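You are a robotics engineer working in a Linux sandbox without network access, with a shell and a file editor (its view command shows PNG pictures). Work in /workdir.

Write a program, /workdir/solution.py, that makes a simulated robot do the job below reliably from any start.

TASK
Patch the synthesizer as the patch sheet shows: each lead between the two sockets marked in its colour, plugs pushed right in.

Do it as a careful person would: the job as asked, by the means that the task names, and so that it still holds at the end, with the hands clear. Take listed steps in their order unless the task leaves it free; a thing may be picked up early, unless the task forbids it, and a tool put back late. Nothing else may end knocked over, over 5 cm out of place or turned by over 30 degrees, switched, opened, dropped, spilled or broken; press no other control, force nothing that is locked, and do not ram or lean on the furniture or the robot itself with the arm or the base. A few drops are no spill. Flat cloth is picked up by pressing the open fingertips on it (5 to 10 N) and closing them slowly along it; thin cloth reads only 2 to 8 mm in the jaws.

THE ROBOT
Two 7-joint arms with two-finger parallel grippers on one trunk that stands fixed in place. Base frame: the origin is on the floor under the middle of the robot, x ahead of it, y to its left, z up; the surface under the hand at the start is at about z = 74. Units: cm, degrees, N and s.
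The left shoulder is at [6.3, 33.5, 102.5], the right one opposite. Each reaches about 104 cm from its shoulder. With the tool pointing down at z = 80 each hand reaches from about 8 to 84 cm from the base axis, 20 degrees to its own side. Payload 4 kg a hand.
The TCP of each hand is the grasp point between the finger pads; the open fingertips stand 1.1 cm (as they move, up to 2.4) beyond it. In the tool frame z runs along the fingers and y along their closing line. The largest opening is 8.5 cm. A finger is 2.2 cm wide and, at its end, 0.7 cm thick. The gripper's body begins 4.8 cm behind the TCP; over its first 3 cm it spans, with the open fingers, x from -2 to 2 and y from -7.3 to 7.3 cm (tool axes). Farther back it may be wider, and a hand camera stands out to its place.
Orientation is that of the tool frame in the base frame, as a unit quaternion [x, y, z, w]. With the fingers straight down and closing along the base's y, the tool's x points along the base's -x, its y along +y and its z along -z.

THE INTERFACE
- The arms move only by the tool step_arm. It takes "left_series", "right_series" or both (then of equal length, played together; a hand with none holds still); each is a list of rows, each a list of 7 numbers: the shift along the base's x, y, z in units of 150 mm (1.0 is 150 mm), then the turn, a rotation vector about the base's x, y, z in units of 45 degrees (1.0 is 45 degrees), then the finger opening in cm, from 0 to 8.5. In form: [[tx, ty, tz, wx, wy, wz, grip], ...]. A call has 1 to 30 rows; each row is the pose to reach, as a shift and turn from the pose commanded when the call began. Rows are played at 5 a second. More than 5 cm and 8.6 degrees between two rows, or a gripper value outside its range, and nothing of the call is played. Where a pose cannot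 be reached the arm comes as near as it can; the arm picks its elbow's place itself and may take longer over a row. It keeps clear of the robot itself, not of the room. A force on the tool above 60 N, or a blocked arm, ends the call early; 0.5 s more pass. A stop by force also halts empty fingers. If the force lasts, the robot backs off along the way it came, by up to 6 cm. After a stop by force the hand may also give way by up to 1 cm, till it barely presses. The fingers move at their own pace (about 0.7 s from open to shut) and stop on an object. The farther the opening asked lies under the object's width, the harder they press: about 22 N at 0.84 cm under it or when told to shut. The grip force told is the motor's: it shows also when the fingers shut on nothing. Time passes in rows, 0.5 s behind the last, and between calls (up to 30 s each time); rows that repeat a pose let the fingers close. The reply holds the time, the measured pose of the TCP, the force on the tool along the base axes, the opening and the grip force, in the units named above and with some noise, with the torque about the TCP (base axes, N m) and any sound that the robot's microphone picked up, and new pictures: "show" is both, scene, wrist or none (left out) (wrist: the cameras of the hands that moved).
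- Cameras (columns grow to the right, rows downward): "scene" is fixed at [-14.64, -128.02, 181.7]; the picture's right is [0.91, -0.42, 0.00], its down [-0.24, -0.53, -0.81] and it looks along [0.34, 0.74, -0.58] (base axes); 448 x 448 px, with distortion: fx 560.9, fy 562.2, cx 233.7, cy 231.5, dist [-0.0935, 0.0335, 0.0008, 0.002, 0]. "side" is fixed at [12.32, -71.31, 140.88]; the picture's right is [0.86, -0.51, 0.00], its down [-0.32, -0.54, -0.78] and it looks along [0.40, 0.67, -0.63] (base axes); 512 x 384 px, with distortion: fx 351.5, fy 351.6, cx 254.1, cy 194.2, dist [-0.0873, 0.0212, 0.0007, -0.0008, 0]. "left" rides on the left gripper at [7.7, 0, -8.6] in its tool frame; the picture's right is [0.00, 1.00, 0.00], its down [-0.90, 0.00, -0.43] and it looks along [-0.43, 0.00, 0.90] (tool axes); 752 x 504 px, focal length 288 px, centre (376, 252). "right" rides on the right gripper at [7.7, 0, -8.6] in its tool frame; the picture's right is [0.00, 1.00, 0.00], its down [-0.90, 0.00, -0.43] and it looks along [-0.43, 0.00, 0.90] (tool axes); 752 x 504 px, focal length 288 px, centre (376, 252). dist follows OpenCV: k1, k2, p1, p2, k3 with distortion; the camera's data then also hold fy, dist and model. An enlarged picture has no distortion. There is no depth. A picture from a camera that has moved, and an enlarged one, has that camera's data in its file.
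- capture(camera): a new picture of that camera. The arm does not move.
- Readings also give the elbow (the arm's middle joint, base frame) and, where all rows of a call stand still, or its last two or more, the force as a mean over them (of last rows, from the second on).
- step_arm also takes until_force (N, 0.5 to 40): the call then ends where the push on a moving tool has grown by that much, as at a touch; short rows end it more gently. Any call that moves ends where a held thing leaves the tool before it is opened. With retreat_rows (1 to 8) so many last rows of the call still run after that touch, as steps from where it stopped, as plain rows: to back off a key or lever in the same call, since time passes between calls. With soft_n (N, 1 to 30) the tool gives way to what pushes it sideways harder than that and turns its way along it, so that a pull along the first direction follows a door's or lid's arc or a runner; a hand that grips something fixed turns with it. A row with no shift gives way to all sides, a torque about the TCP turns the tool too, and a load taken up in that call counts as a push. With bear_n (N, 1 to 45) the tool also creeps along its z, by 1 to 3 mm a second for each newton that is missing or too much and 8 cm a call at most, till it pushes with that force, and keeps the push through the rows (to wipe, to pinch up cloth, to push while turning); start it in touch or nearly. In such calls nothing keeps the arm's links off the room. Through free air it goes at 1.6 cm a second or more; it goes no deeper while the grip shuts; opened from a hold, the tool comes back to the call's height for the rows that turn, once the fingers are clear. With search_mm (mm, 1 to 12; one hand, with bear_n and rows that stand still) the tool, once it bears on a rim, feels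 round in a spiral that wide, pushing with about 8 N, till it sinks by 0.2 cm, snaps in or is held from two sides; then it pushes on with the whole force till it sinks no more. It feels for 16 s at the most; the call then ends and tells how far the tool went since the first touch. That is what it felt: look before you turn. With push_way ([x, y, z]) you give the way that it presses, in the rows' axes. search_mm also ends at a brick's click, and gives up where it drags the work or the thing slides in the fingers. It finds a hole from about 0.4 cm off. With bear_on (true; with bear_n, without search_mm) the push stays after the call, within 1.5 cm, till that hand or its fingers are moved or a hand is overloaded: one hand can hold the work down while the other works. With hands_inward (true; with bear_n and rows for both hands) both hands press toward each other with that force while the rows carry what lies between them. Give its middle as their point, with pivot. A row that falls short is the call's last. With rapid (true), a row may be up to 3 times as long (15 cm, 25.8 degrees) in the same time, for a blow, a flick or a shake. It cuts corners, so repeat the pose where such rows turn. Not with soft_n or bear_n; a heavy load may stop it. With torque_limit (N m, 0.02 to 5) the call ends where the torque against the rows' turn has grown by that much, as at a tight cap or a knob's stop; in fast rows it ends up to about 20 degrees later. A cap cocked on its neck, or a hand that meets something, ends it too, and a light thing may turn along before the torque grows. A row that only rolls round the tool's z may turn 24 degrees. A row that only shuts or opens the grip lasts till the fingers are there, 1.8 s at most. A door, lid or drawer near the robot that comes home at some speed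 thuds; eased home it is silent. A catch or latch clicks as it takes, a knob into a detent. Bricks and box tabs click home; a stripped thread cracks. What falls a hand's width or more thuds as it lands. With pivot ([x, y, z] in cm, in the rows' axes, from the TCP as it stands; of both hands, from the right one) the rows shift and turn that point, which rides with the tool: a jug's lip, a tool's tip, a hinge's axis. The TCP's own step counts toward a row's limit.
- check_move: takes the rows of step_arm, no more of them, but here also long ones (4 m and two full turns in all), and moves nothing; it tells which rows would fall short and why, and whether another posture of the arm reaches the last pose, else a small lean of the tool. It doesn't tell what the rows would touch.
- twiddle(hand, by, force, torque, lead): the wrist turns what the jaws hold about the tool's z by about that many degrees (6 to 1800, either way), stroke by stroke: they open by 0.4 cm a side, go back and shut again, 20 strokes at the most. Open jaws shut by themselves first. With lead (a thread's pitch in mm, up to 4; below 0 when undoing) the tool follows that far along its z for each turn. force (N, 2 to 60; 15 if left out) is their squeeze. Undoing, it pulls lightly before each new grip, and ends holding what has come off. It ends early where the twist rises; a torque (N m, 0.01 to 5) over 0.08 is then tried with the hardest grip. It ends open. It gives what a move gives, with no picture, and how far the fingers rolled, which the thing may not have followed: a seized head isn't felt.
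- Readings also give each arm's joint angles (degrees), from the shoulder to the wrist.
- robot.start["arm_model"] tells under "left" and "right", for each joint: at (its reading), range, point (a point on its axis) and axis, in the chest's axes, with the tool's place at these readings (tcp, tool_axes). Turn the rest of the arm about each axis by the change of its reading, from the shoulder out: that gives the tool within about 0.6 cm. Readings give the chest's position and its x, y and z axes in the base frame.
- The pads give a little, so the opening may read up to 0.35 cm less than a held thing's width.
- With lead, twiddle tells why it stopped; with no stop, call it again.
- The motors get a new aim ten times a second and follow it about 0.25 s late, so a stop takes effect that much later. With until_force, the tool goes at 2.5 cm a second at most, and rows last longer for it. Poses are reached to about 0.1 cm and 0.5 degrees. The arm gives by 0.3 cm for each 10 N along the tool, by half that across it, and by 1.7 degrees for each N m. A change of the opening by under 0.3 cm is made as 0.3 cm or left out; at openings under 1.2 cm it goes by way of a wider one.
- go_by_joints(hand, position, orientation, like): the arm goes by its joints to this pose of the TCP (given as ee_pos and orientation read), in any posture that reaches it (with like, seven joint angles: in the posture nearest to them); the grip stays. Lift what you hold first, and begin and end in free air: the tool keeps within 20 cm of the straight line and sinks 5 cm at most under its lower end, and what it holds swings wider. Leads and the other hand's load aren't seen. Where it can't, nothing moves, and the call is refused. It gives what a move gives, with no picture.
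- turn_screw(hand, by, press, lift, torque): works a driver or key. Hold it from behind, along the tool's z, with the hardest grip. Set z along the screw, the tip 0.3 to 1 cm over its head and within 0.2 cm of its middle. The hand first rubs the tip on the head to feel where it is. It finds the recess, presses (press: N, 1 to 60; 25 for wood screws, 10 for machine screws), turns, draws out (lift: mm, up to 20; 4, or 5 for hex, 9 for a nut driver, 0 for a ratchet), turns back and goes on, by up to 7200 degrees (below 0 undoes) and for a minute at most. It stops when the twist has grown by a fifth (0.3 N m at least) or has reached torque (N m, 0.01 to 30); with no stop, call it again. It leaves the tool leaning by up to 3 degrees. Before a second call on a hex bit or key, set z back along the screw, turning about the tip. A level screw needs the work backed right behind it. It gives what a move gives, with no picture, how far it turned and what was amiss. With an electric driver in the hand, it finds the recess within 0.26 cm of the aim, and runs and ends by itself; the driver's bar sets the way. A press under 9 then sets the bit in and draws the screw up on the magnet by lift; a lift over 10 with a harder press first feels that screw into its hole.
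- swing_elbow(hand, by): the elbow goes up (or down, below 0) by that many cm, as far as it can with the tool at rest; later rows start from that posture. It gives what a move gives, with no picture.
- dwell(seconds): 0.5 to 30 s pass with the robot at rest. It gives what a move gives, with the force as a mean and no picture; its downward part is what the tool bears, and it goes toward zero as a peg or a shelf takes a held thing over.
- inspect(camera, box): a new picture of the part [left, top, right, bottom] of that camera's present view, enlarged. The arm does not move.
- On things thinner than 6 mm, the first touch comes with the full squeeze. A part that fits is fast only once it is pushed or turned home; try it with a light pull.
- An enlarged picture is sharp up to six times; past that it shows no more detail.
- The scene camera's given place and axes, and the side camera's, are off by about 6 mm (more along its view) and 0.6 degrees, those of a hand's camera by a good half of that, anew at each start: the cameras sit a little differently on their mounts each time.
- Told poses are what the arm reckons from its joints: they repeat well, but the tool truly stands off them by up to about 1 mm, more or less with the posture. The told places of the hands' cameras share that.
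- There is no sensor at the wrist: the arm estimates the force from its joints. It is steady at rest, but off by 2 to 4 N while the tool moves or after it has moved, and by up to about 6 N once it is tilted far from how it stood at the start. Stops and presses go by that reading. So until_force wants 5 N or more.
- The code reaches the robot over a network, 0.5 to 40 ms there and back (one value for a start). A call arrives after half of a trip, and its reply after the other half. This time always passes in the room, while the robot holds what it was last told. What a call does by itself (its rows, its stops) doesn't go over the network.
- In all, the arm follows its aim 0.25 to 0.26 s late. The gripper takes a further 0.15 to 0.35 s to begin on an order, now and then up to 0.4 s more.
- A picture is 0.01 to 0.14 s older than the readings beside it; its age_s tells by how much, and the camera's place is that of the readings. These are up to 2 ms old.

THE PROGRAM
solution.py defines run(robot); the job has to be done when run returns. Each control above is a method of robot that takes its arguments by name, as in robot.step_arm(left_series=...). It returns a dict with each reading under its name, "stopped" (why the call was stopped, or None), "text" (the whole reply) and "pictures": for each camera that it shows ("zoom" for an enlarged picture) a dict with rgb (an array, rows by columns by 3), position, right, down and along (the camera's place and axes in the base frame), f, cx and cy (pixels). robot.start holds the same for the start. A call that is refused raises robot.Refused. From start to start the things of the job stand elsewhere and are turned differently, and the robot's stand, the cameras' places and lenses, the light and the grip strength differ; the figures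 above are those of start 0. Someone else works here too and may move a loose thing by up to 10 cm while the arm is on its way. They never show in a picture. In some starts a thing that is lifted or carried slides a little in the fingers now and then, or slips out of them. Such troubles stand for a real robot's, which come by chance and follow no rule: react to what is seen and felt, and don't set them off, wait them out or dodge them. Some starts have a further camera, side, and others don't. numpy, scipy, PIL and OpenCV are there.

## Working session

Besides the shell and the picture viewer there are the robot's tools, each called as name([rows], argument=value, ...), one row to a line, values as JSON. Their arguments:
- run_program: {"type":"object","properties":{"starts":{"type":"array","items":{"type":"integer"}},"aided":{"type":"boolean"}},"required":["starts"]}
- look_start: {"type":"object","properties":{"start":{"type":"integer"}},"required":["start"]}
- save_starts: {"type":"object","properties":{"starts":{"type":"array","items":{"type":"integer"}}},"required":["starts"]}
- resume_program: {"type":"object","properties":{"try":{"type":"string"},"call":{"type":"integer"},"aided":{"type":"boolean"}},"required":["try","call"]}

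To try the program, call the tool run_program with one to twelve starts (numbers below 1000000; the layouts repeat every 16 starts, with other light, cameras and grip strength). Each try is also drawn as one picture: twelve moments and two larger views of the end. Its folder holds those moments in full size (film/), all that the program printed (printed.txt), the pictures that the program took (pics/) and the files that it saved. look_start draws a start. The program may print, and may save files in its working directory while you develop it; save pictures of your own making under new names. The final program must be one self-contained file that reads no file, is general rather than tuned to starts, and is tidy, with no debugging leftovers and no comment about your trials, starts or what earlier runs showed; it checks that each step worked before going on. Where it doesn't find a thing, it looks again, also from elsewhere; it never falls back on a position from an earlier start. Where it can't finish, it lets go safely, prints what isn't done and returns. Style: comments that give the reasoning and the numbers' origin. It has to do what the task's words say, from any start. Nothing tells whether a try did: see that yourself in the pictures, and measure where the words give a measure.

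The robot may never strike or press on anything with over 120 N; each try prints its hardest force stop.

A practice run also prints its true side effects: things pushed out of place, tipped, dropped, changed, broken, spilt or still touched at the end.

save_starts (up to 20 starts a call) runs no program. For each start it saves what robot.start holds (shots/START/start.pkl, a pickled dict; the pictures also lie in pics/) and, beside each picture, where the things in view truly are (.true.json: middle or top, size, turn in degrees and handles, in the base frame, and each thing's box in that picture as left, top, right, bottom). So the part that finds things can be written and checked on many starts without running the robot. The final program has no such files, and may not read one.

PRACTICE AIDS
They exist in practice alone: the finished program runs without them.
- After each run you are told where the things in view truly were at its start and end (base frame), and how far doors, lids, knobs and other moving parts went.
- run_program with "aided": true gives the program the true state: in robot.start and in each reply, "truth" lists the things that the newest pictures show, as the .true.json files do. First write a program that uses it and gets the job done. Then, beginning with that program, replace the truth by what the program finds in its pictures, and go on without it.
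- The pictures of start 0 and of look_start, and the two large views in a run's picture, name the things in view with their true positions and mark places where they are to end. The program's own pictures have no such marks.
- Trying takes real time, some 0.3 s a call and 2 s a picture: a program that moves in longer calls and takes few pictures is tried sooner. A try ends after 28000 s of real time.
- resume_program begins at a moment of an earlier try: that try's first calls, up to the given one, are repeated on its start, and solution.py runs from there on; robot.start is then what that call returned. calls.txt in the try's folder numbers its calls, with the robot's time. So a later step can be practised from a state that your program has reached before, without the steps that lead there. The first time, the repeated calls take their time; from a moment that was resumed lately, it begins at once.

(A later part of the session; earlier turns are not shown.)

```bash
cd /workdir/dev; cat build.sh; wc -l p*.py hooks.py; cat p1_geom.py p2_panel.py
```

```text
cd /workdir/dev; cat p1_geom.py p2_panel.py p3_plug.py p4_sheet.py p5_hand.py hooks.py p6_task.py $1 > ../solution.py; python3 -m py_compile ../solution.py
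  135 p1_geom.py
  166 p2_panel.py
  244 p3_plug.py
   94 p4_sheet.py
  198 p5_hand.py
  626 p6_task.py
   40 hooks.py
 1503 total
import collections
import itertools

import cv2
import numpy as np
from scipy import ndimage
from scipy.optimize import least_squares
from scipy.spatial.transform import Rotation

# ---------------------------------------------------------------------------
# Sizes (cm), measured on rectified close-ups of the things themselves
# ---------------------------------------------------------------------------
TABLE_Z = 74.0              # from the task; only the first guess
PANEL_HEIGHT = 5.2          # the panel above the table
COLUMNS, COLUMN_PITCH, ROW_PITCH = 6, 5.3, 5.2
SOCKETS = [(c, r) for r in (0, 1) for c in range(COLUMNS)]   # row 0 is in front
RING_RADIUS = 0.94          # the dark ring printed round each socket
KNOB_ROW = 10.8             # the knobs behind the front row
CASE = (-4.0, 30.5, -3.9, 15.9)     # left, right, front, back, from socket (0, 0)

# A plug, along its axis from the tip: steel pin, coloured barrel, tapered tail.
PIN_END, BARREL_END, PLUG_END = 3.0, 6.2, 7.4
PIN_RADIUS, BARREL_RADIUS, CABLE_RADIUS = 0.31, 0.7, 0.2
CABLE_LENGTH = 29.0

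FINGERTIP = 2.4             # nearly shut fingertips beyond the TCP (from the task)
CAMERA_PLACE = np.array([7.7, 0.0, -8.6])   # in the tool frame (from the task)

HAND_LENGTH = 31.0          # wrist joint to TCP (from the arm model)
# Shoulder to wrist: links of 42.1 and 31.4 give 24.3 to 73.5 between the elbow's stops.
WRIST_REACH = (26.0, 71.0)

UP = np.array([0.0, 0.0, 1.0])


class Trouble(Exception):
    """A step did not work; the caller looks again and retries."""


# ---------------------------------------------------------------------------
# Geometry
# ---------------------------------------------------------------------------
def unit(v):
    v = np.asarray(v, float)
    return v / np.linalg.norm(v)


def heading(degrees):
    return np.array([np.cos(np.radians(degrees)), np.sin(np.radians(degrees)), 0.0])


def bearing(v):
    return float(np.degrees(np.arctan2(v[1], v[0])))


def wrap(degrees, lowest=-180.0):
    return (degrees - lowest) % 360.0 + lowest


def turn(axis, degrees):
    return Rotation.from_rotvec(unit(axis) * np.radians(degrees)).as_matrix()


def angle_between(a, b):
    return float(np.degrees(np.arccos(np.clip(unit(a) @ unit(b), -1, 1))))


def attitude(yaw, lean=0.0):
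    """Tool axes. Upright at yaw 0 the camera is on the robot's side; a
    positive lean tips the hand over toward its camera."""
    return turn(UP, yaw) @ turn([0, 1, 0], -lean) @ np.diag([-1.0, 1.0, -1.0])


class View:
    """A picture with its pinhole camera. `mount` is the camera's seating
    error: a shift (cm) and a turn (radians) in the camera's own axes."""

    def __init__(self, picture, mount=np.zeros(6)):
        self.picture = picture
        self.rgb = picture["rgb"]
        self.f = picture["f"]
        self.centre = np.array([picture["cx"], picture["cy"]], float)
        told = np.column_stack([picture["right"], picture["down"], picture["along"]])
        self.position = np.asarray(picture["position"], float) + told @ mount[:3]
        self.axes = told @ Rotation.from_rotvec(mount[3:]).as_matrix()

    def project(self, points):
        local = (np.asarray(points, float) - self.position) @ self.axes
        # Points behind the camera are thrown far outside the picture.
        return self.centre + self.f * local[..., :2] / np.maximum(local[..., 2:], 1e-2)

    def ray(self, pixel):
        flat = (np.asarray(pixel, float) - self.centre) / self.f
        return np.concatenate([flat, np.ones_like(flat[..., :1])], -1) @ self.axes.T

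    def on_level(self, pixel, z):
        ray = self.ray(pixel)
        return self.position + ray * (z - self.position[2]) / ray[..., 2:]

    def shows(self, points, margin=0):
        pixel = self.project(points)
        size = np.array(self.rgb.shape[1::-1])
        return np.all((pixel >= margin) & (pixel <= size - 1 - margin), -1)

    def sample(self, image, points, outside=0):
        """The values of `image` at a two-dimensional array of points."""
        pixel = np.clip(self.project(points), -1e4, 1e4).astype(np.float32)
        return cv2.remap(image, pixel[..., 0], pixel[..., 1], cv2.INTER_LINEAR,
                         borderMode=cv2.BORDER_CONSTANT, borderValue=outside)

    def grey(self):
        return self.rgb.astype(np.float32).mean(2)


def lattice(origin, across, along, xs, ys):
    """Points origin + x * across + y * along, one row for each y."""
    return origin + xs[None, :, None] * across + ys[:, None, None] * along


def disc(radius):
    size = 2 * int(round(radius)) + 1
    return cv2.getStructuringElement(cv2.MORPH_ELLIPSE, (size, size))


def peak(score):
    """Column and row of the highest value, refined by a parabola, and the value."""
    row, column = np.unravel_index(np.argmax(score), score.shape)
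    place = np.array([column, row], float)
    for k, (line, i) in enumerate(((score[row], column), (score[:, column], row))):
        if 0 < i < len(line) - 1:
            bend = line[i - 1] - 2 * line[i] + line[i + 1]
            if bend < 0:
                place[k] += 0.5 * (line[i - 1] - line[i + 1]) / bend
    return place, float(score[row, column])


# ---------------------------------------------------------------------------
# The synthesizer's panel
# ---------------------------------------------------------------------------
class Panel:
    """Where the panel lies: socket (0, 0), and the bearing from front to back."""

    def __init__(self, origin, yaw):
        self.origin = np.array(origin, float)
        self.yaw = float(yaw)
        self.back = heading(yaw)
        self.right = heading(yaw - 90)

    def point(self, right, back, up=0.0):
        return self.origin + right * self.right + back * self.back + up * UP

    def socket(self, socket):
        return self.point(socket[0] * COLUMN_PITCH, socket[1] * ROW_PITCH)

    def middle(self):
        return self.point((CASE[0] + CASE[1]) / 2, (CASE[2] + CASE[3]) / 2)

    def local(self, point):
        offset = np.asarray(point) - self.origin
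        return np.stack([offset @ self.right, offset @ self.back, offset[..., 2]], -1)

    def outside(self, point):
        """Level distance from the case's outline, negative over the case."""
        local = self.local(point)
        dx = np.maximum(CASE[0] - local[..., 0], local[..., 0] - CASE[1])
        dy = np.maximum(CASE[2] - local[..., 1], local[..., 1] - CASE[3])
        return np.where((dx > 0) & (dy > 0), np.hypot(dx, dy), np.maximum(dx, dy))


def panel_pattern(scale):
    """The panel's dark print and knobs, drawn at `scale` pixels per cm."""
    xs = np.arange(-2.45, 28.95, 1 / scale)
    ys = np.arange(-3.15, 15.1, 1 / scale)
    x, y = np.meshgrid(xs, ys)
    across = (x + COLUMN_PITCH / 2) % COLUMN_PITCH - COLUMN_PITCH / 2
    dark = np.zeros(x.shape, np.float32)
    for row in (0.0, ROW_PITCH):
        dark[(abs(y - row + 1.8) < 0.4) & (abs(across) < 1.7)] = 0.45    # label
        dark[np.hypot(across, y - row) < RING_RADIUS] = 1
    dark[np.hypot(across, y - KNOB_ROW) < 1.15] = 1
    dark[abs(across) > COLUMN_PITCH / 2 - 0.15] = 0.7                    # dividing line
    dark[y > 13.55] = 0.7                                                 # name strip
    return cv2.GaussianBlur(dark, (0, 0), 0.25 * scale), xs[0], ys[0]


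def match_panel(view, z, near, reach, yaws):
    """The best placing of the whole pattern within `reach` of `near`. Matching
    the whole print, not single rings, keeps the columns apart even when most
    sockets are hidden by plugs."""
    scale = 3
    pattern, x0, y0 = panel_pattern(scale)
    steps = np.arange(-reach - 19, reach + 19, 1 / scale)
    centre = np.array([near[0], near[1], z])
    # Coloured plugs count as bright in their strongest channel, so they leave
    # little trace. Darkness is taken against the bright surround, so shadows
    # and the light's level drop out.
    bright = view.rgb.max(2).astype(np.float32)
    distance = np.linalg.norm(centre - view.position)
    bright = cv2.GaussianBlur(bright, (0, 0), max(0.5, 0.4 * view.f / distance / scale))
    flat = view.sample(bright, lattice(centre, heading(0), heading(90), steps, steps))
    surround = cv2.morphologyEx(flat, cv2.MORPH_CLOSE, disc(1.8 * scale))
    darkness = cv2.GaussianBlur((surround - flat) / (surround + 15), (0, 0), 0.2 * scale)
    best = (-1.0, None)
    for yaw in yaws:
        axes = Panel(centre, yaw)
        grid = (lattice(0, axes.right, axes.back, steps, steps)[..., :2] - steps[0]) * scale
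        grid = grid.astype(np.float32)
        turned = cv2.remap(darkness, grid[..., 0], grid[..., 1], cv2.INTER_LINEAR)
        # A faint chequer keeps the normalised score from blowing up on bare table.
        turned += 0.05 * (np.indices(turned.shape).sum(0) % 2).astype(np.float32)
        place, score = peak(cv2.matchTemplate(turned, pattern, cv2.TM_CCOEFF_NORMED))
        if score > best[0]:
            right, back = steps[0] + place / scale - (x0, y0)
            best = (score, Panel(axes.point(right, back), yaw))
    return best


def find_ring(view, guess, reach=0.6):
    """The pixel of a socket's centre near the point `guess`, or None. Only the
    ring's outer edge is used, as the hole shines white from some angles."""
    if not view.shows(guess, 8):
        return None
    scale, outer = 25, RING_RADIUS + 0.35
    steps = np.arange(-round(outer * scale), round(outer * scale) + 1) / scale
    radius = np.hypot(*np.meshgrid(steps, steps)).astype(np.float32)
    pattern = np.tanh((radius - RING_RADIUS) / 0.1)
    mask = ((radius > 0.58) & (radius < outer)).astype(np.float32)
    margin = round(reach * scale)
    wide = np.arange(-margin - len(steps) // 2, margin + len(steps) // 2 + 1) / scale
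    patch = view.sample(view.grey(), lattice(guess, heading(0), heading(90), wide, wide))
    # Dividing by the bright surround takes out the hand's shadow.
    surround = cv2.morphologyEx(patch, cv2.MORPH_CLOSE, np.ones((len(steps) - 12,) * 2))
    patch = patch / (cv2.blur(surround, (scale, scale)) + 1)
    score = np.nan_to_num(cv2.matchTemplate(patch, pattern, cv2.TM_CCOEFF_NORMED, mask=mask),
                          posinf=0, neginf=0)
    place, fit = peak(score)
    offset = (place - margin) / scale
    if fit < 0.85 or abs(offset).max() > reach - 1 / scale:
        return None
    return view.project(guess + np.append(offset, 0))


def find_rings(view, panel, reach=0.6):
    rings = {socket: find_ring(view, panel.socket(socket), reach) for socket in SOCKETS}
    return {socket: pixel for socket, pixel in rings.items() if pixel is not None}


def fit_rings(view, panel, rings):
    """The panel shifted and turned onto the rings' pixels."""
    if not rings:
        return panel
    z = panel.origin[2]
    seen = view.on_level(np.array(list(rings.values())), z)

    def misfit(x):
        trial = Panel([x[0], x[1], z], x[2])
        gaps = np.array([trial.socket(socket) for socket in rings]) - seen
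        # The given yaw (good to a degree) steadies a fit to one or two rings.
        return np.append(gaps[:, :2].ravel(), 0.05 * (x[2] - panel.yaw))

    x = least_squares(misfit, [*panel.origin[:2], panel.yaw], loss="soft_l1", f_scale=0.1).x
    return Panel([x[0], x[1], z], x[2])


def find_panel(view, z, near, reach, yaws, plugs):
    """The panel within `reach` of the Panel `near`, or None. `plugs` gives the
    colour in each filled socket. With one end hidden the print also matches a
    column off, so the placing that explains most sockets wins; in a tie, `near`."""
    _, rough = match_panel(view, z, near.middle(), reach, near.yaw + yaws)
    _, rough = match_panel(view, z, rough.middle(), 1.5, rough.yaw + np.arange(-4, 4.1, 0.5))
    most, best = 2, None
    for panel in [near] + [Panel(rough.socket((k, 0)), rough.yaw) for k in (0, -1, 1, -2, 2)]:
        rings = {socket: pixel for socket, pixel in find_rings(view, panel).items()
                 if socket not in plugs}
        count = len(rings) + sum(stands_in(view, colour, panel.socket(socket))
                                 for socket, colour in plugs.items())
        if count > most:
            most, best = count, fit_rings(view, panel, rings)
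    return best


def calibrate(sightings, panel, doubt):
    """One camera's seating error and the panel's true place, from pictures of
    the rings taken at different attitudes; also the misfit in pixels. `doubt`
    tells how far the given panel may be off (x, y, z, yaw)."""
    start = np.concatenate([np.zeros(6), panel.origin, [panel.yaw]])
    # The task gives the seating error as some 0.35 cm (more along the view) and 0.35 degrees.
    spread = np.concatenate([[0.35, 0.35, 0.6], np.radians([0.35] * 3), doubt])

    def misfit(x):
        trial = Panel(x[6:9], x[9])
        gaps = [View(picture, x[:6]).project([trial.socket(s) for s in rings])
                - np.array(list(rings.values())) for picture, rings in sightings]
        # The arm's own error of 0.1 cm shifts all rings of a picture alike, so
        # each counts as good to 1.5 pixels only.
        return np.concatenate([np.concatenate(gaps).ravel() / 1.5, (x - start) / spread])

    fit = least_squares(misfit, start)
    pixels = 1.5 * np.sqrt(np.mean(fit.fun[:-10] ** 2))
    return fit.x[:6], Panel(fit.x[6:9], fit.x[9]), pixels
```

```bash
cd /workdir/dev; cat p3_plug.py p4_sheet.py
```

```text
# ---------------------------------------------------------------------------
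# Colours and plugs
# ---------------------------------------------------------------------------
# Hue windows (degrees) after white balance, alike for print and plastic. The
# gaps leave out wood and orange cloth (15 to 30) and plum paint (310 to 340).
HUES = {"red": (-10, 11), "yellow": (35, 62), "green": (105, 165),
        "blue": (203, 243), "purple": (262, 299)}

# The coloured part's outline as two convex pieces of (distance from tip, radius).
PROFILE = ([(3.0, 0.62), (3.1, 0.70), (6.05, 0.70), (6.3, 0.60), (6.6, 0.42)],
           [(6.3, 0.46), (7.4, 0.28)])
BARREL_MIDDLE = 4.7
WIDE_GATES = (1.0, 0.5, 0.25, 0.12)     # for a fit that may start 1 cm off


def colour_masks(view):
    """A mask of each lead colour. Table, panel and gripper are grey, so the
    median of the unsaturated pixels tells the camera's cast."""
    if not hasattr(view, "masks"):
        rgb = cv2.GaussianBlur(view.rgb.astype(np.float32), (0, 0), 0.7) / 255
        hsv = cv2.cvtColor(rgb, cv2.COLOR_RGB2HSV)
        grey = rgb[(hsv[..., 1] < 0.3) & (hsv[..., 2] > 0.2)]
        if len(grey) > 1000:
            rgb = rgb / np.median(grey / grey.mean(1, keepdims=True), 0)
        hue, saturation, value = cv2.split(cv2.cvtColor(rgb, cv2.COLOR_RGB2HSV))
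        chroma = saturation * value
        view.masks = {}
        for colour, (low, high) in HUES.items():
            own = chroma * ((wrap(hue, -30) > low) & (wrap(hue, -30) < high) & (saturation > 0.2))
            # Cutting at 0.4 of the chroma close by puts the edge in the same
            # place in bright light, in shadow and in a blurred picture.
            nearby = cv2.dilate(own, disc(5))
            strong = cv2.dilate(((saturation > 0.36) & (own > 0.07)).astype(np.uint8), disc(3))
            view.masks[colour] = ((own > 0.4 * nearby) & (strong > 0)).astype(np.uint8)
    return view.masks


class Plug:
    """A plug's tip and the unit vector from its tail toward its tip."""

    def __init__(self, tip, axis):
        self.tip = np.array(tip, float)
        self.axis = unit(axis)

    def at(self, distance):
        return self.tip - distance * self.axis

    def middle(self):
        return self.at(BARREL_MIDDLE)

    def into(self, position, axes):
        return Plug((self.tip - position) @ axes, self.axis @ axes)

    def out_of(self, position, axes):
        return Plug(position + axes @ self.tip, axes @ self.axis)

    def turned(self, pivot, rotation):
        return Plug(pivot + rotation @ (self.tip - pivot), rotation @ self.axis)

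    def sideways(self):
        first = unit(np.cross(self.axis, np.eye(3)[np.argmin(abs(self.axis))]))
        return first, np.cross(self.axis, first)


def outline_gap(view, plug, pixels):
    """How far pixels lie outside (+) or inside (-) the plug's outline, in cm."""
    fan = np.linspace(0, 2 * np.pi, 32, endpoint=False)
    first, second = plug.sideways()
    circle = np.outer(np.cos(fan), first) + np.outer(np.sin(fan), second)
    gaps = []
    for piece in PROFILE:
        points = view.project(np.concatenate([plug.at(s) + r * circle for s, r in piece]))
        hull = points[cv2.convexHull(points.astype(np.float32), returnPoints=False).ravel()]
        edges = np.roll(hull, -1, 0) - hull
        normals = edges[:, ::-1] * (1, -1) / (np.linalg.norm(edges, axis=1)[:, None] + 1e-9)
        gaps.append((pixels @ normals.T - (hull * normals).sum(1)).max(1))
    depth = (plug.middle() - view.position) @ view.axes[:, 2]
    return np.minimum(*gaps) * depth / view.f


def edge_pixels(view, colour, around, radius):
    """Points on the colour's outline within `radius` cm of the ray to `around`."""
    mask = ndimage.binary_fill_holes(
        cv2.morphologyEx(colour_masks(view)[colour], cv2.MORPH_CLOSE, disc(1)))
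    rows, columns = np.nonzero(mask[:, 1:] != mask[:, :-1])
    upright = np.column_stack([columns + 0.5, rows])
    rows, columns = np.nonzero(mask[1:] != mask[:-1])
    pixels = np.concatenate([upright, np.column_stack([columns, rows + 0.5])])
    rays = view.ray(pixels)
    rays /= np.linalg.norm(rays, axis=1)[:, None]
    return pixels[np.linalg.norm(np.cross(rays, around - view.position), axis=1) < radius]


def outline_share(view, colour, plug):
    """The share of the barrel that shows the colour, and of a band round it that does not."""
    side = unit(np.cross(plug.axis, plug.middle() - view.position))
    mask = colour_masks(view)[colour].astype(np.float32)
    along = -np.linspace(3.4, 5.9, 12)
    inside = view.sample(mask, lattice(plug.tip, side, plug.axis, np.linspace(-.5, .5, 7), along))
    beside = view.sample(mask, lattice(plug.tip, side, plug.axis, np.array([-.95, .95]), along))
    return float(inside.mean()), float(1 - beside.mean())


def fit_plug(views, colour, guess, prior, gates=(0.6, 0.3, 0.15)):
    """Fit the outline to one or more pictures. `prior(plug)` gives further
    misfits in standard deviations. Returns the plug and a score up to 1."""
    edges = [edge_pixels(view, colour, guess.middle(), 3.6) for view in views]
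    first, second = guess.sideways()

    def plug_of(x):
        axis = unit(guess.axis + x[3] * first + x[4] * second)
        return Plug(guess.middle() + x[:3] + BARREL_MIDDLE * axis, axis)

    x = np.zeros(5)
    for gate in gates:
        near = [pixels[abs(outline_gap(view, plug_of(x), pixels)) < gate]
                for view, pixels in zip(views, edges)]
        if min(len(pixels) for pixels in near) < 20:
            return guess, 0.0
        near = [pixels[::len(pixels) // 250 + 1] for pixels in near]

        def misfit(x):
            plug = plug_of(x)
            parts = [prior(plug)]
            for view, pixels in zip(views, near):
                gaps = outline_gap(view, plug, pixels)
                # Edges far off the outline (cables, fingers) fade out. A whole
                # outline weighs like 30 independent points good to 0.03 cm.
                faded = gaps / np.sqrt(1 + (3 * gaps / gate) ** 2)
                parts.append(faded / 0.03 * np.sqrt(30 / len(pixels)))
            return np.concatenate(parts)

        x = least_squares(misfit, x, jac=lambda x: slopes(misfit, x), max_nfev=15).x
    plug = plug_of(x)
    scores = []
    for view, pixels in zip(views, edges):
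        gaps = abs(outline_gap(view, plug, pixels))
        filled, clear = outline_share(view, colour, plug)
        scores.append(filled * clear * (gaps < 0.07).sum() / max(1, (gaps < 0.25).sum()))
    return plug, min(scores)


def slopes(function, x, step=2e-3):
    """A Jacobian by steps large enough to pass over the outline's facets."""
    here = function(x)
    return np.column_stack([(function(x + step * e) - here) / step for e in np.eye(len(x))])


def lying(level, height=0.1, slope=0.03):
    """The prior for a plug that lies flat on the surface at `level`."""
    return lambda plug: np.array([(plug.middle()[2] - level - BARREL_RADIUS) / height,
                                  plug.axis[2] / slope])


def barrels(view, colour, centre, across, along, reach):
    """Where the colour is as thick as a barrel, taken as lying in the plane
    through `centre`; a rough plug for each place, pointing either way."""
    scale = 10
    steps = np.arange(-reach, reach, 1 / scale)
    mask = colour_masks(view)[colour].astype(np.float32)
    flat = view.sample(mask, lattice(centre, across, along, steps, steps)) > 0.5
    # Highlights leave holes in the colour, of up to 0.5 square cm.
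    gaps, _ = ndimage.label(~flat)
    flat |= np.bincount(gaps.ravel())[gaps] < 0.5 * scale ** 2
    flat = cv2.morphologyEx(flat.astype(np.uint8), cv2.MORPH_CLOSE, disc(1))
    labels, count = ndimage.label(cv2.distanceTransform(flat, cv2.DIST_L2, 5) > 0.45 * scale)
    for k in range(1, count + 1):
        rows, columns = np.nonzero(labels == k)
        if 0.15 < len(rows) / scale ** 2 < 9:
            core = np.outer(steps[columns], across) + np.outer(steps[rows], along)
            axis = np.linalg.svd(core - core.mean(0), full_matrices=False)[2][0]
            middle = centre + core.mean(0)
            yield [Plug(middle + BARREL_MIDDLE * way, way) for way in (axis, -axis)]


def find_plugs(view, colour, level, near, reach):
    """Plugs of a colour within `reach` of `near`, taken as lying at `level`;
    a list of (score, plug)."""
    centre = np.array([near[0], near[1], level + BARREL_RADIUS])
    found = []
    for guesses in barrels(view, colour, centre, heading(0), heading(90), reach):
        # The barrel's square end is the pin's; its tapered end runs into the cable.
        fits = [fit_plug([view], colour, guess, lying(level, 0.5, 0.1), gates=(0.5, 0.2))
                for guess in guesses]
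        plug, score = max(fits, key=lambda fit: fit[1] + 0.3 * cable_share(view, colour, fit[0]))
        if score > 0.3:
            found.append((score, plug))
    return found


def barrel_front(view, colour, plug):
    """How far from the supposed tip the colour begins along the plug's near
    side, or None if no barrel shows there. Unlike the outline's width, this
    edge stays sharp in the shade between the fingers."""
    side = unit(np.cross(plug.axis, plug.middle() - view.position))
    near = plug.tip + (BARREL_RADIUS - 0.05) * np.cross(plug.axis, side)
    along = np.arange(0.5, PLUG_END, 0.02)
    mask = colour_masks(view)[colour].astype(np.float32)
    strip = view.sample(mask, lattice(near, side, plug.axis, np.linspace(-0.2, 0.2, 5), -along))
    # The barrel is the first stretch of colour that is 0.8 cm long.
    solid = ndimage.binary_opening(strip.mean(1) > 0.5, np.ones(40))
    # Seen from behind, the barrel's bevel puts the edge 0.08 cm farther back.
    return float(along[solid.argmax()]) - 0.08 if solid.any() and not solid[0] else None


def find_hanging(views, colour, guess, reach):
    """The plug that hangs within `reach` of the point `guess`, from two views,
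    and its score. A kink in the cable may hold it askew."""
    rays = [[unit(pair[0].middle() - view.position)
             for pair in barrels(view, colour, guess, unit(np.cross(UP, guess - view.position)),
                                 UP, reach)] for view in views]
    axes = [-UP] + [unit(heading(way) - UP) for way in range(0, 360, 60)]
    best = (None, 0.0)
    for axis, (first, second) in itertools.product(axes, itertools.product(*rays)):
        baseline = views[1].position - views[0].position
        lengths = np.linalg.lstsq(np.column_stack([first, -second]), baseline, rcond=None)[0]
        middle = views[0].position + lengths[0] * first
        miss = np.linalg.norm(views[1].position + lengths[1] * second - middle)
        if miss < 1.5 and np.linalg.norm(middle - guess) < reach and best[1] < 0.7:
            fit = fit_plug(views, colour, Plug(middle + BARREL_MIDDLE * axis, axis),
                           lambda plug: plug.axis[:2], gates=WIDE_GATES)
            best = max(best, fit, key=lambda fit: fit[1])
    return best


def seated(hole):
    """A plug that is right in."""
    return Plug(hole - PIN_END * UP, -UP)


def stands_in(view, colour, hole):
    return outline_share(view, colour, seated(hole))[0] > 0.55


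def cable_share(view, colour, plug):
    """How much of the tail shows the colour, less how much of the pin does."""
    mask = colour_masks(view)[colour].astype(np.float32)
    side = unit(np.cross(plug.axis, plug.middle() - view.position))
    across = np.linspace(-0.15, 0.15, 3)
    tail, pin = (view.sample(mask, lattice(plug.tip, side, plug.axis, across, -np.linspace(*s, 8)))
                 for s in ((6.9, 7.8), (1.4, 2.4)))
    return float(tail.max(1).mean() - pin.max(1).mean())


# ---------------------------------------------------------------------------
# The patch sheet
# ---------------------------------------------------------------------------
# The sheet draws the panel's sockets and knobs as dots, 1.21 times life size.
# It leans at 60 degrees with its lowest dots 7.5 cm above the table.
SHEET_SCALE, SHEET_SLOPE, SHEET_LOWEST_DOTS = 1.21, 60.0, 7.5
SHEET_EDGES = (-3.6, 30.1, -6.0, 18.3)      # left, right, bottom, top, in panel cm
DOTS = np.array([(c * COLUMN_PITCH, back) for back in (0, ROW_PITCH, KNOB_ROW)
                 for c in range(COLUMNS)])


class Sheet:
    """Where the sheet stands: the dot of socket (0, 0), and the bearing it leans to."""

    def __init__(self, origin, yaw):
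        self.origin = np.array(origin, float)
        self.back = heading(yaw)
        self.right = heading(yaw - 90)
        slope = np.radians(SHEET_SLOPE)
        self.uphill = np.cos(slope) * self.back + np.sin(slope) * UP

    def points(self, places):
        return self.origin + SHEET_SCALE * np.asarray(places) @ np.array([self.right, self.uphill])

    def hides(self, view, point):
        """Whether the sheet covers the point's pixel, so that a blob there is print."""
        left, right, bottom, top = SHEET_EDGES
        corners = self.points([(left, bottom), (right, bottom), (right, top), (left, top)])
        normal = np.cross(self.right, self.uphill)
        ray = point - view.position
        along = (self.origin - view.position) @ normal / (ray @ normal)
        met = view.position + along * ray - corners[0]
        return bool(along > 0 and 0 < met @ self.right < SHEET_SCALE * (right - left)
                    and 0 < met @ self.uphill < SHEET_SCALE * (top - bottom))


def find_dots(view, radius):
    """Centres of round spots of ink; lines and letters are too thin to stay."""
    weakest = cv2.GaussianBlur(view.rgb.min(2).astype(np.float32), (0, 0), 0.7)
    paper = cv2.morphologyEx(weakest, cv2.MORPH_CLOSE, disc(2 * radius))
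    ink = ((weakest < 0.6 * paper) & (paper > 50)).astype(np.uint8)
    ink = cv2.morphologyEx(ink, cv2.MORPH_OPEN, disc(0.5 * radius))
    _, _, stats, centres = cv2.connectedComponentsWithStats(ink)
    area = stats[:, cv2.CC_STAT_AREA] / (np.pi * radius ** 2)
    return centres[(area > 0.3) & (area < 2.5)]


def read_sheet(view, table_z, distance):
    """The sheet and {colour: its two sockets}, or None if it is not read whole."""
    radius = 1.1 * view.f / distance
    dots = find_dots(view, radius)
    if len(dots) < len(SOCKETS):
        return None
    pitch = SHEET_SCALE * COLUMN_PITCH
    low = view.on_level(dots, table_z + SHEET_LOWEST_DOTS)

    def nearest(pixels):
        gaps = np.linalg.norm(pixels[:, None] - dots[None], axis=2)
        return gaps.argmin(1), gaps.min(1)

    # Try each pair of dots as neighbours in the lowest row.
    best = (0, None)
    for i, j in itertools.permutations(range(len(dots)), 2):
        step = low[j] - low[i]
        if abs(np.linalg.norm(step) - pitch) < 0.7:
            for column in range(COLUMNS - 1):
                sheet = Sheet(low[i] - column * step, bearing(step) + 90)
                gaps = nearest(view.project(sheet.points(DOTS)))[1]
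                score = np.clip(1 - gaps / (2 * radius), 0, 1).sum()
                best = max(best, (score, sheet), key=lambda pair: pair[0])
    if best[0] < 8:
        return None
    sheet = best[1]
    which, gaps = nearest(view.project(sheet.points(DOTS)))
    seen = gaps < 2 * radius
    mapping = cv2.findHomography(DOTS[seen], dots[which[seen]], cv2.RANSAC, 0.4 * radius)[0]
    if mapping is None:
        return None
    which, gaps = nearest(cv2.perspectiveTransform(DOTS[None], mapping)[0])
    seen = gaps < 0.5 * radius
    if not seen[:len(SOCKETS)].all() or seen[len(SOCKETS):].sum() < 4:
        return None
    patch = {}
    for socket, (u, v) in zip(SOCKETS, np.round(dots[which]).astype(int)):
        half = max(1, int(radius / 3))
        for colour, mask in colour_masks(view).items():
            if mask[v - half:v + half + 1, u - half:u + half + 1].mean() > 0.6:
                patch.setdefault(colour, []).append(socket)
    if not patch or any(len(pair) != 2 for pair in patch.values()):
        return None
    ends = low[which[[0, COLUMNS - 1]]]
    return Sheet(ends[0], bearing(ends[1] - ends[0]) + 90), patch
```

```bash
cd /workdir/dev; cat p5_hand.py hooks.py
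```

```text
# ---------------------------------------------------------------------------
# The hands
# ---------------------------------------------------------------------------
class Rig:
    """The robot with its newest readings."""

    def __init__(self, robot):
        self.robot = robot
        self.readings = robot.start
        self.sounds = ""        # what the microphone picked up in the last move

    def call(self, control, **arguments):
        try:
            reply = getattr(self.robot, control)(**arguments)
        except self.robot.Refused as refusal:
            raise Trouble(f"{control} was refused: {refusal}") from refusal
        if "left_ee_pos" in reply:
            self.readings = reply
            self.sounds += " ".join(line for line in reply["text"].splitlines() if "heard" in line)
        return reply

    def heard(self, sound):
        return sound in self.sounds

    def play(self, rows, **options):
        series = {f"{hand.name}_series": np.array(own, float).tolist()
                  for hand, own in rows.items()}
        reply = self.call("step_arm", **series, **options)
        for hand in rows:
            hand.last_yaw = hand.yaw
        return reply

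    def move(self, goals, pace=3.0, touch=None, again=True):
        """Take one hand or both straight to their poses, at `pace` cm a row at
        most. With `touch` (N) a contact may end the move; then False is returned.
        A hand that falls short gets one more try."""
        self.sounds = ""
        ways = {hand: (hand.pose(), goal - hand.pose()) for hand, goal in goals.items()}
        # Rows may be 8.6 degrees apart. The ends are eased to keep a hanging
        # plug from swinging, which makes the middle 1.5 times as fast.
        count = max(int(1.5 * max(np.linalg.norm(way[:3]) / pace, np.linalg.norm(way[3:]) / 7.5)) + 1
                    for _, way in ways.values())
        share = np.arange(1, count + 1) / count
        options = {"until_force": touch} if touch else {}
        # 22 rows turn by less than half a turn, so the rotation vectors do not flip.
        for part in np.array_split(share ** 2 * (3 - 2 * share), -(-count // 22)):
            reply = self.play({hand: hand.rows_to(start + np.outer(part, way))
                               for hand, (start, way) in ways.items()}, **options)
            if reply["stopped"]:
                if touch and "force" in reply["stopped"]:
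                    return False
                raise Trouble(f"a move was stopped: {reply['stopped']}")
            for hand, (start, way) in ways.items():
                gap = hand.pose() - start - part[-1] * way
                # Under a push the arm gives by some 0.4 cm for each 10 N.
                if np.linalg.norm(gap[:3]) > 1.0 + (touch or 0) / 20 or abs(gap[3:]).max() > 4:
                    if again:
                        return self.move(goals, pace, touch, again=False)
                    raise Trouble(f"the {hand.name} hand fell short of {(start + way).round(1)}")
        return True


def finger_drop(lean):
    """How far the shut fingertips' lower corner lies below the TCP."""
    return FINGERTIP * np.cos(np.radians(lean)) + 1.1 * np.sin(np.radians(abs(lean)))


class Hand:
    """One hand with its camera. The closing line always stays level, so a pose
    is a position, a yaw and a lean. The yaw is counted on through full turns,
    because the wrist has a stop."""

    def __init__(self, rig, name):
        self.rig, self.name = rig, name
        self.mount = np.zeros(6)
        self.held = None        # the plug in its fingers, in the tool frame
        self.grip = min(8.5, self.reading("gripper_width"))
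        self.shoulder = np.array([6.3, 33.5 if name == "left" else -33.5, 102.5])
        last_joint = self.reading("joint angles")[6]
        self.last_yaw = (bearing(self.position - self.shoulder) + 180
                         + (-last_joint if name == "left" else last_joint))

    def reading(self, what):
        return self.rig.readings[f"{self.name}_{what}"]

    @property
    def position(self):
        return np.array(self.reading("ee_pos"), float)

    @property
    def axes(self):
        return Rotation.from_quat(self.reading("orientation")).as_matrix()

    @property
    def yaw(self):
        return wrap(bearing(self.axes[:, 1]) - 90, self.last_yaw - 180)

    @property
    def lean(self):
        return float(np.degrees(np.arctan2(self.axes[:, 2] @ heading(self.yaw), -self.axes[2, 2])))

    @property
    def opening(self):
        return self.reading("gripper_width")

    @property
    def plug(self):
        return self.held.out_of(self.position, self.axes)

    def hold(self, plug, gripped_at):
        """The pads have centred the plug and laid it flat between them."""
        seen = plug.into(self.position, self.axes)
        axis = unit(seen.axis * (1, 0, 1))
        self.held = Plug(seen.at(gripped_at) * (1, 0, 1) + gripped_at * axis, axis)

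    def reaches(self, pose):
        wrist = pose[:3] - HAND_LENGTH * attitude(*pose[3:])[:, 2]
        return WRIST_REACH[0] < np.linalg.norm(wrist - self.shoulder) < WRIST_REACH[1]

    def wound(self, yaw, position):
        """`yaw` counted so that the wrist can take it at `position`. Its stop
        lies where the camera stands between the hand and the shoulder."""
        return wrap(yaw, bearing(np.asarray(position) - self.shoulder))

    def pose(self, position=None, yaw=None, lean=None):
        """Five numbers; what is left out stays as it is."""
        return np.array([*(self.position if position is None else position),
                         self.yaw if yaw is None else yaw, self.lean if lean is None else lean])

    def rows_to(self, poses):
        here, axes = self.position, self.axes
        turns = [Rotation.from_matrix(attitude(*pose[3:]) @ axes.T) for pose in poses]
        return [[*(pose[:3] - here) / 15, *rotation.as_rotvec(degrees=True) / 45, self.grip]
                for pose, rotation in zip(poses, turns)]

    def move(self, position=None, yaw=None, lean=None, **options):
        return self.rig.move({self: self.pose(position, yaw, lean)}, **options)

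    def go(self, pose, **options):
        return self.rig.move({self: pose}, **options)

    def travel(self, position, yaw, lean=0.0):
        """A move in free air. Long turns are made upright, because a hand that
        leans away from the shoulder runs into the stop of joint 6."""
        yaw = self.wound(yaw, position)
        if abs(yaw - self.yaw) > 100:
            if abs(self.lean) > 10:
                self.move(lean=0)
            self.move(position, yaw, 0)
        self.move(position, yaw, lean)

    def shift(self, by, **options):
        return self.move(self.position + by, **options)

    def set_grip(self, opening):
        """Five resting rows cover the gripper's delay and its travel."""
        self.grip = opening
        self.rest(5)
        return self.opening

    def let_go(self):
        """Opening to 2.5 cm frees a barrel without touching its neighbours."""
        self.held = None
        self.set_grip(2.5)

    def rest(self, count, **options):
        return self.rig.play({self: [[0, 0, 0, 0, 0, 0, self.grip]] * count}, **options)

    def raise_elbow(self):
        """Undo the elbow's drift: on top it is far from its stops and the room."""
        self.rig.call("swing_elbow", hand=self.name, by=20)

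    def aim(self, point, yaw, lean, distance):
        """Look at a point from a distance. It comes to lie 12 degrees off the
        tool's axis, in the part of the picture that the fingers leave free."""
        slope = np.radians(lean + 12)
        camera = point + distance * (np.cos(slope) * UP - np.sin(slope) * heading(yaw))
        self.travel(camera - attitude(yaw, lean) @ CAMERA_PLACE, yaw, lean)
        return self.look()

    def look(self):
        return View(self.rig.call("capture", camera=self.name)["pictures"][self.name], self.mount)

    def look_closely(self, point, radius):
        """An enlarged picture of `radius` cm round a point."""
        camera = self.position + self.axes @ CAMERA_PLACE
        # The camera's axes and lens in the tool frame, from the task.
        right, down, along = ((point - camera) @ self.axes) @ np.array(
            [[0, -0.9, -0.43], [1, 0, 0], [0, -0.43, 0.9]])
        along = max(along, 1.0)
        half = np.clip(288 * radius / along, 42, 250)
        u = np.clip(376 + 288 * right / along, 1.3 * half, 752 - 1.3 * half)
        v = np.clip(252 + 288 * down / along, half, 504 - half)
        box = [int(u - 1.3 * half), int(v - half), int(u + 1.3 * half), int(v + half)]
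        return View(self.rig.call("inspect", camera=self.name, box=box)["pictures"]["zoom"],
                    self.mount)


# ======== development hooks (not part of the final program) ========
import time as _time, pickle as _pickle, inspect as _inspect
np.set_printoptions(precision=2, suppress=True, linewidth=200)
_log=open('log.txt','w'); _n=[0]; _truth={}; _rig=[None]
def LOG(*a):
    print(*a,file=_log,flush=True)
_call=Rig.call
def _where():
    return '>'.join(f.function for f in _inspect.stack()[2:7][::-1] if f.function not in('call','play','_logged','<module>','<listcomp>','_run_code','run','move','_run_module_as_main','_run_module_code','run_path','patch_lead','go'))
def _logged(self,control,**kw):
    _rig[0]=self
    r=_call(self,control,**kw); _n[0]+=1
    for t in r.get('truth') or []:
        pass
    if 'truth' in r and r.get('pictures'): _truth['now']=r['truth']
    if control in('capture','inspect'):
        LOG(f'#{_n[0]} PIC {kw.get("camera")} {_where()}')
    elif 'left_ee_pos' in r:
        h=kw.get('hand') or ('left' if 'left_series' in kw else 'right')
        extra=r['text'].split('\n'); extra=[l for l in extra if not l.startswith(('left_','right_','chest','time_s')) and 'joints allow' not in l and not l.startswith('stops so far')]
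        R=Rotation.from_quat(r[h+'_orientation']).as_matrix(); yw=bearing(R[:,1])-90
        LOG(f'#{_n[0]} t={r["time_s"]:.0f} {control[:5]} {h[0]} {_where()} p={np.array(r[h+"_ee_pos"])} y={wrap(yw):.0f} l={np.degrees(np.arctan2(R[:,2]@heading(yw),-R[2,2])):.0f} F={r[h+"_ft_force"]} w={r[h+"_gripper_width"]} g={r[h+"_grip_force"]} q={" ".join("%.0f"%a for a in r[h+"_joint angles"])}',' | '.join(extra).replace('the force on the tool changed by as much as was asked; the commanded pose now lies on the row\'s line, as far along as the tool got','force').replace('; the commanded pose is now the measured one',''))
    return r
Rig.call=_logged
def TRUTH(colour,plug=None):
    for t in _truth.get('now',[]):
        if t['name'].endswith((colour or '')+' plug'):
            if plug is None: LOG('   true',t['centre'],t.get('yaw'),t.get('tilt'))
            elif np.linalg.norm(plug.at(3.7)-t['centre'])<2: LOG('   true',t['centre'],t.get('yaw'),t.get('tilt'),'err',plug.at(3.7)-t['centre'],'est tilt %.1f bearing %.0f'%(angle_between(plug.axis,-UP),bearing(plug.axis)))
def SNAP(P,half=70,cam='side'):
    rb=_rig[0].robot
    if cam not in rb.start['pictures']: cam='scene'
    pic=rb.start['pictures'][cam]; v=View(pic); u=v.project(P); H,W=pic['rgb'].shape[:2]
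    u=np.clip(u,[half*1.3,half],[W-half*1.3,H-half])
    _rig[0].call('inspect',camera=cam,box=[int(u[0]-half*1.3),int(u[1]-half),int(u[0]+half*1.3),int(u[1]+half)])
def RECORD(kind,views,colour,plug):
    ts=[t for t in _truth.get('now',[]) if t['name']==colour+' plug' and np.linalg.norm(plug.at(3.7)-t['centre'])<2]
    hand=_rig[0].readings
    _pickle.dump(dict(kind=kind,views=[dict(v.picture,position=v.position,right=v.axes[:,0],down=v.axes[:,1],along=v.axes[:,2]) for v in views],colour=colour,tip=plug.tip,axis=plug.axis,truth=ts[0] if ts else None),open('rec_%03d_%s.pkl'%(_n[0],kind),'wb'))
```

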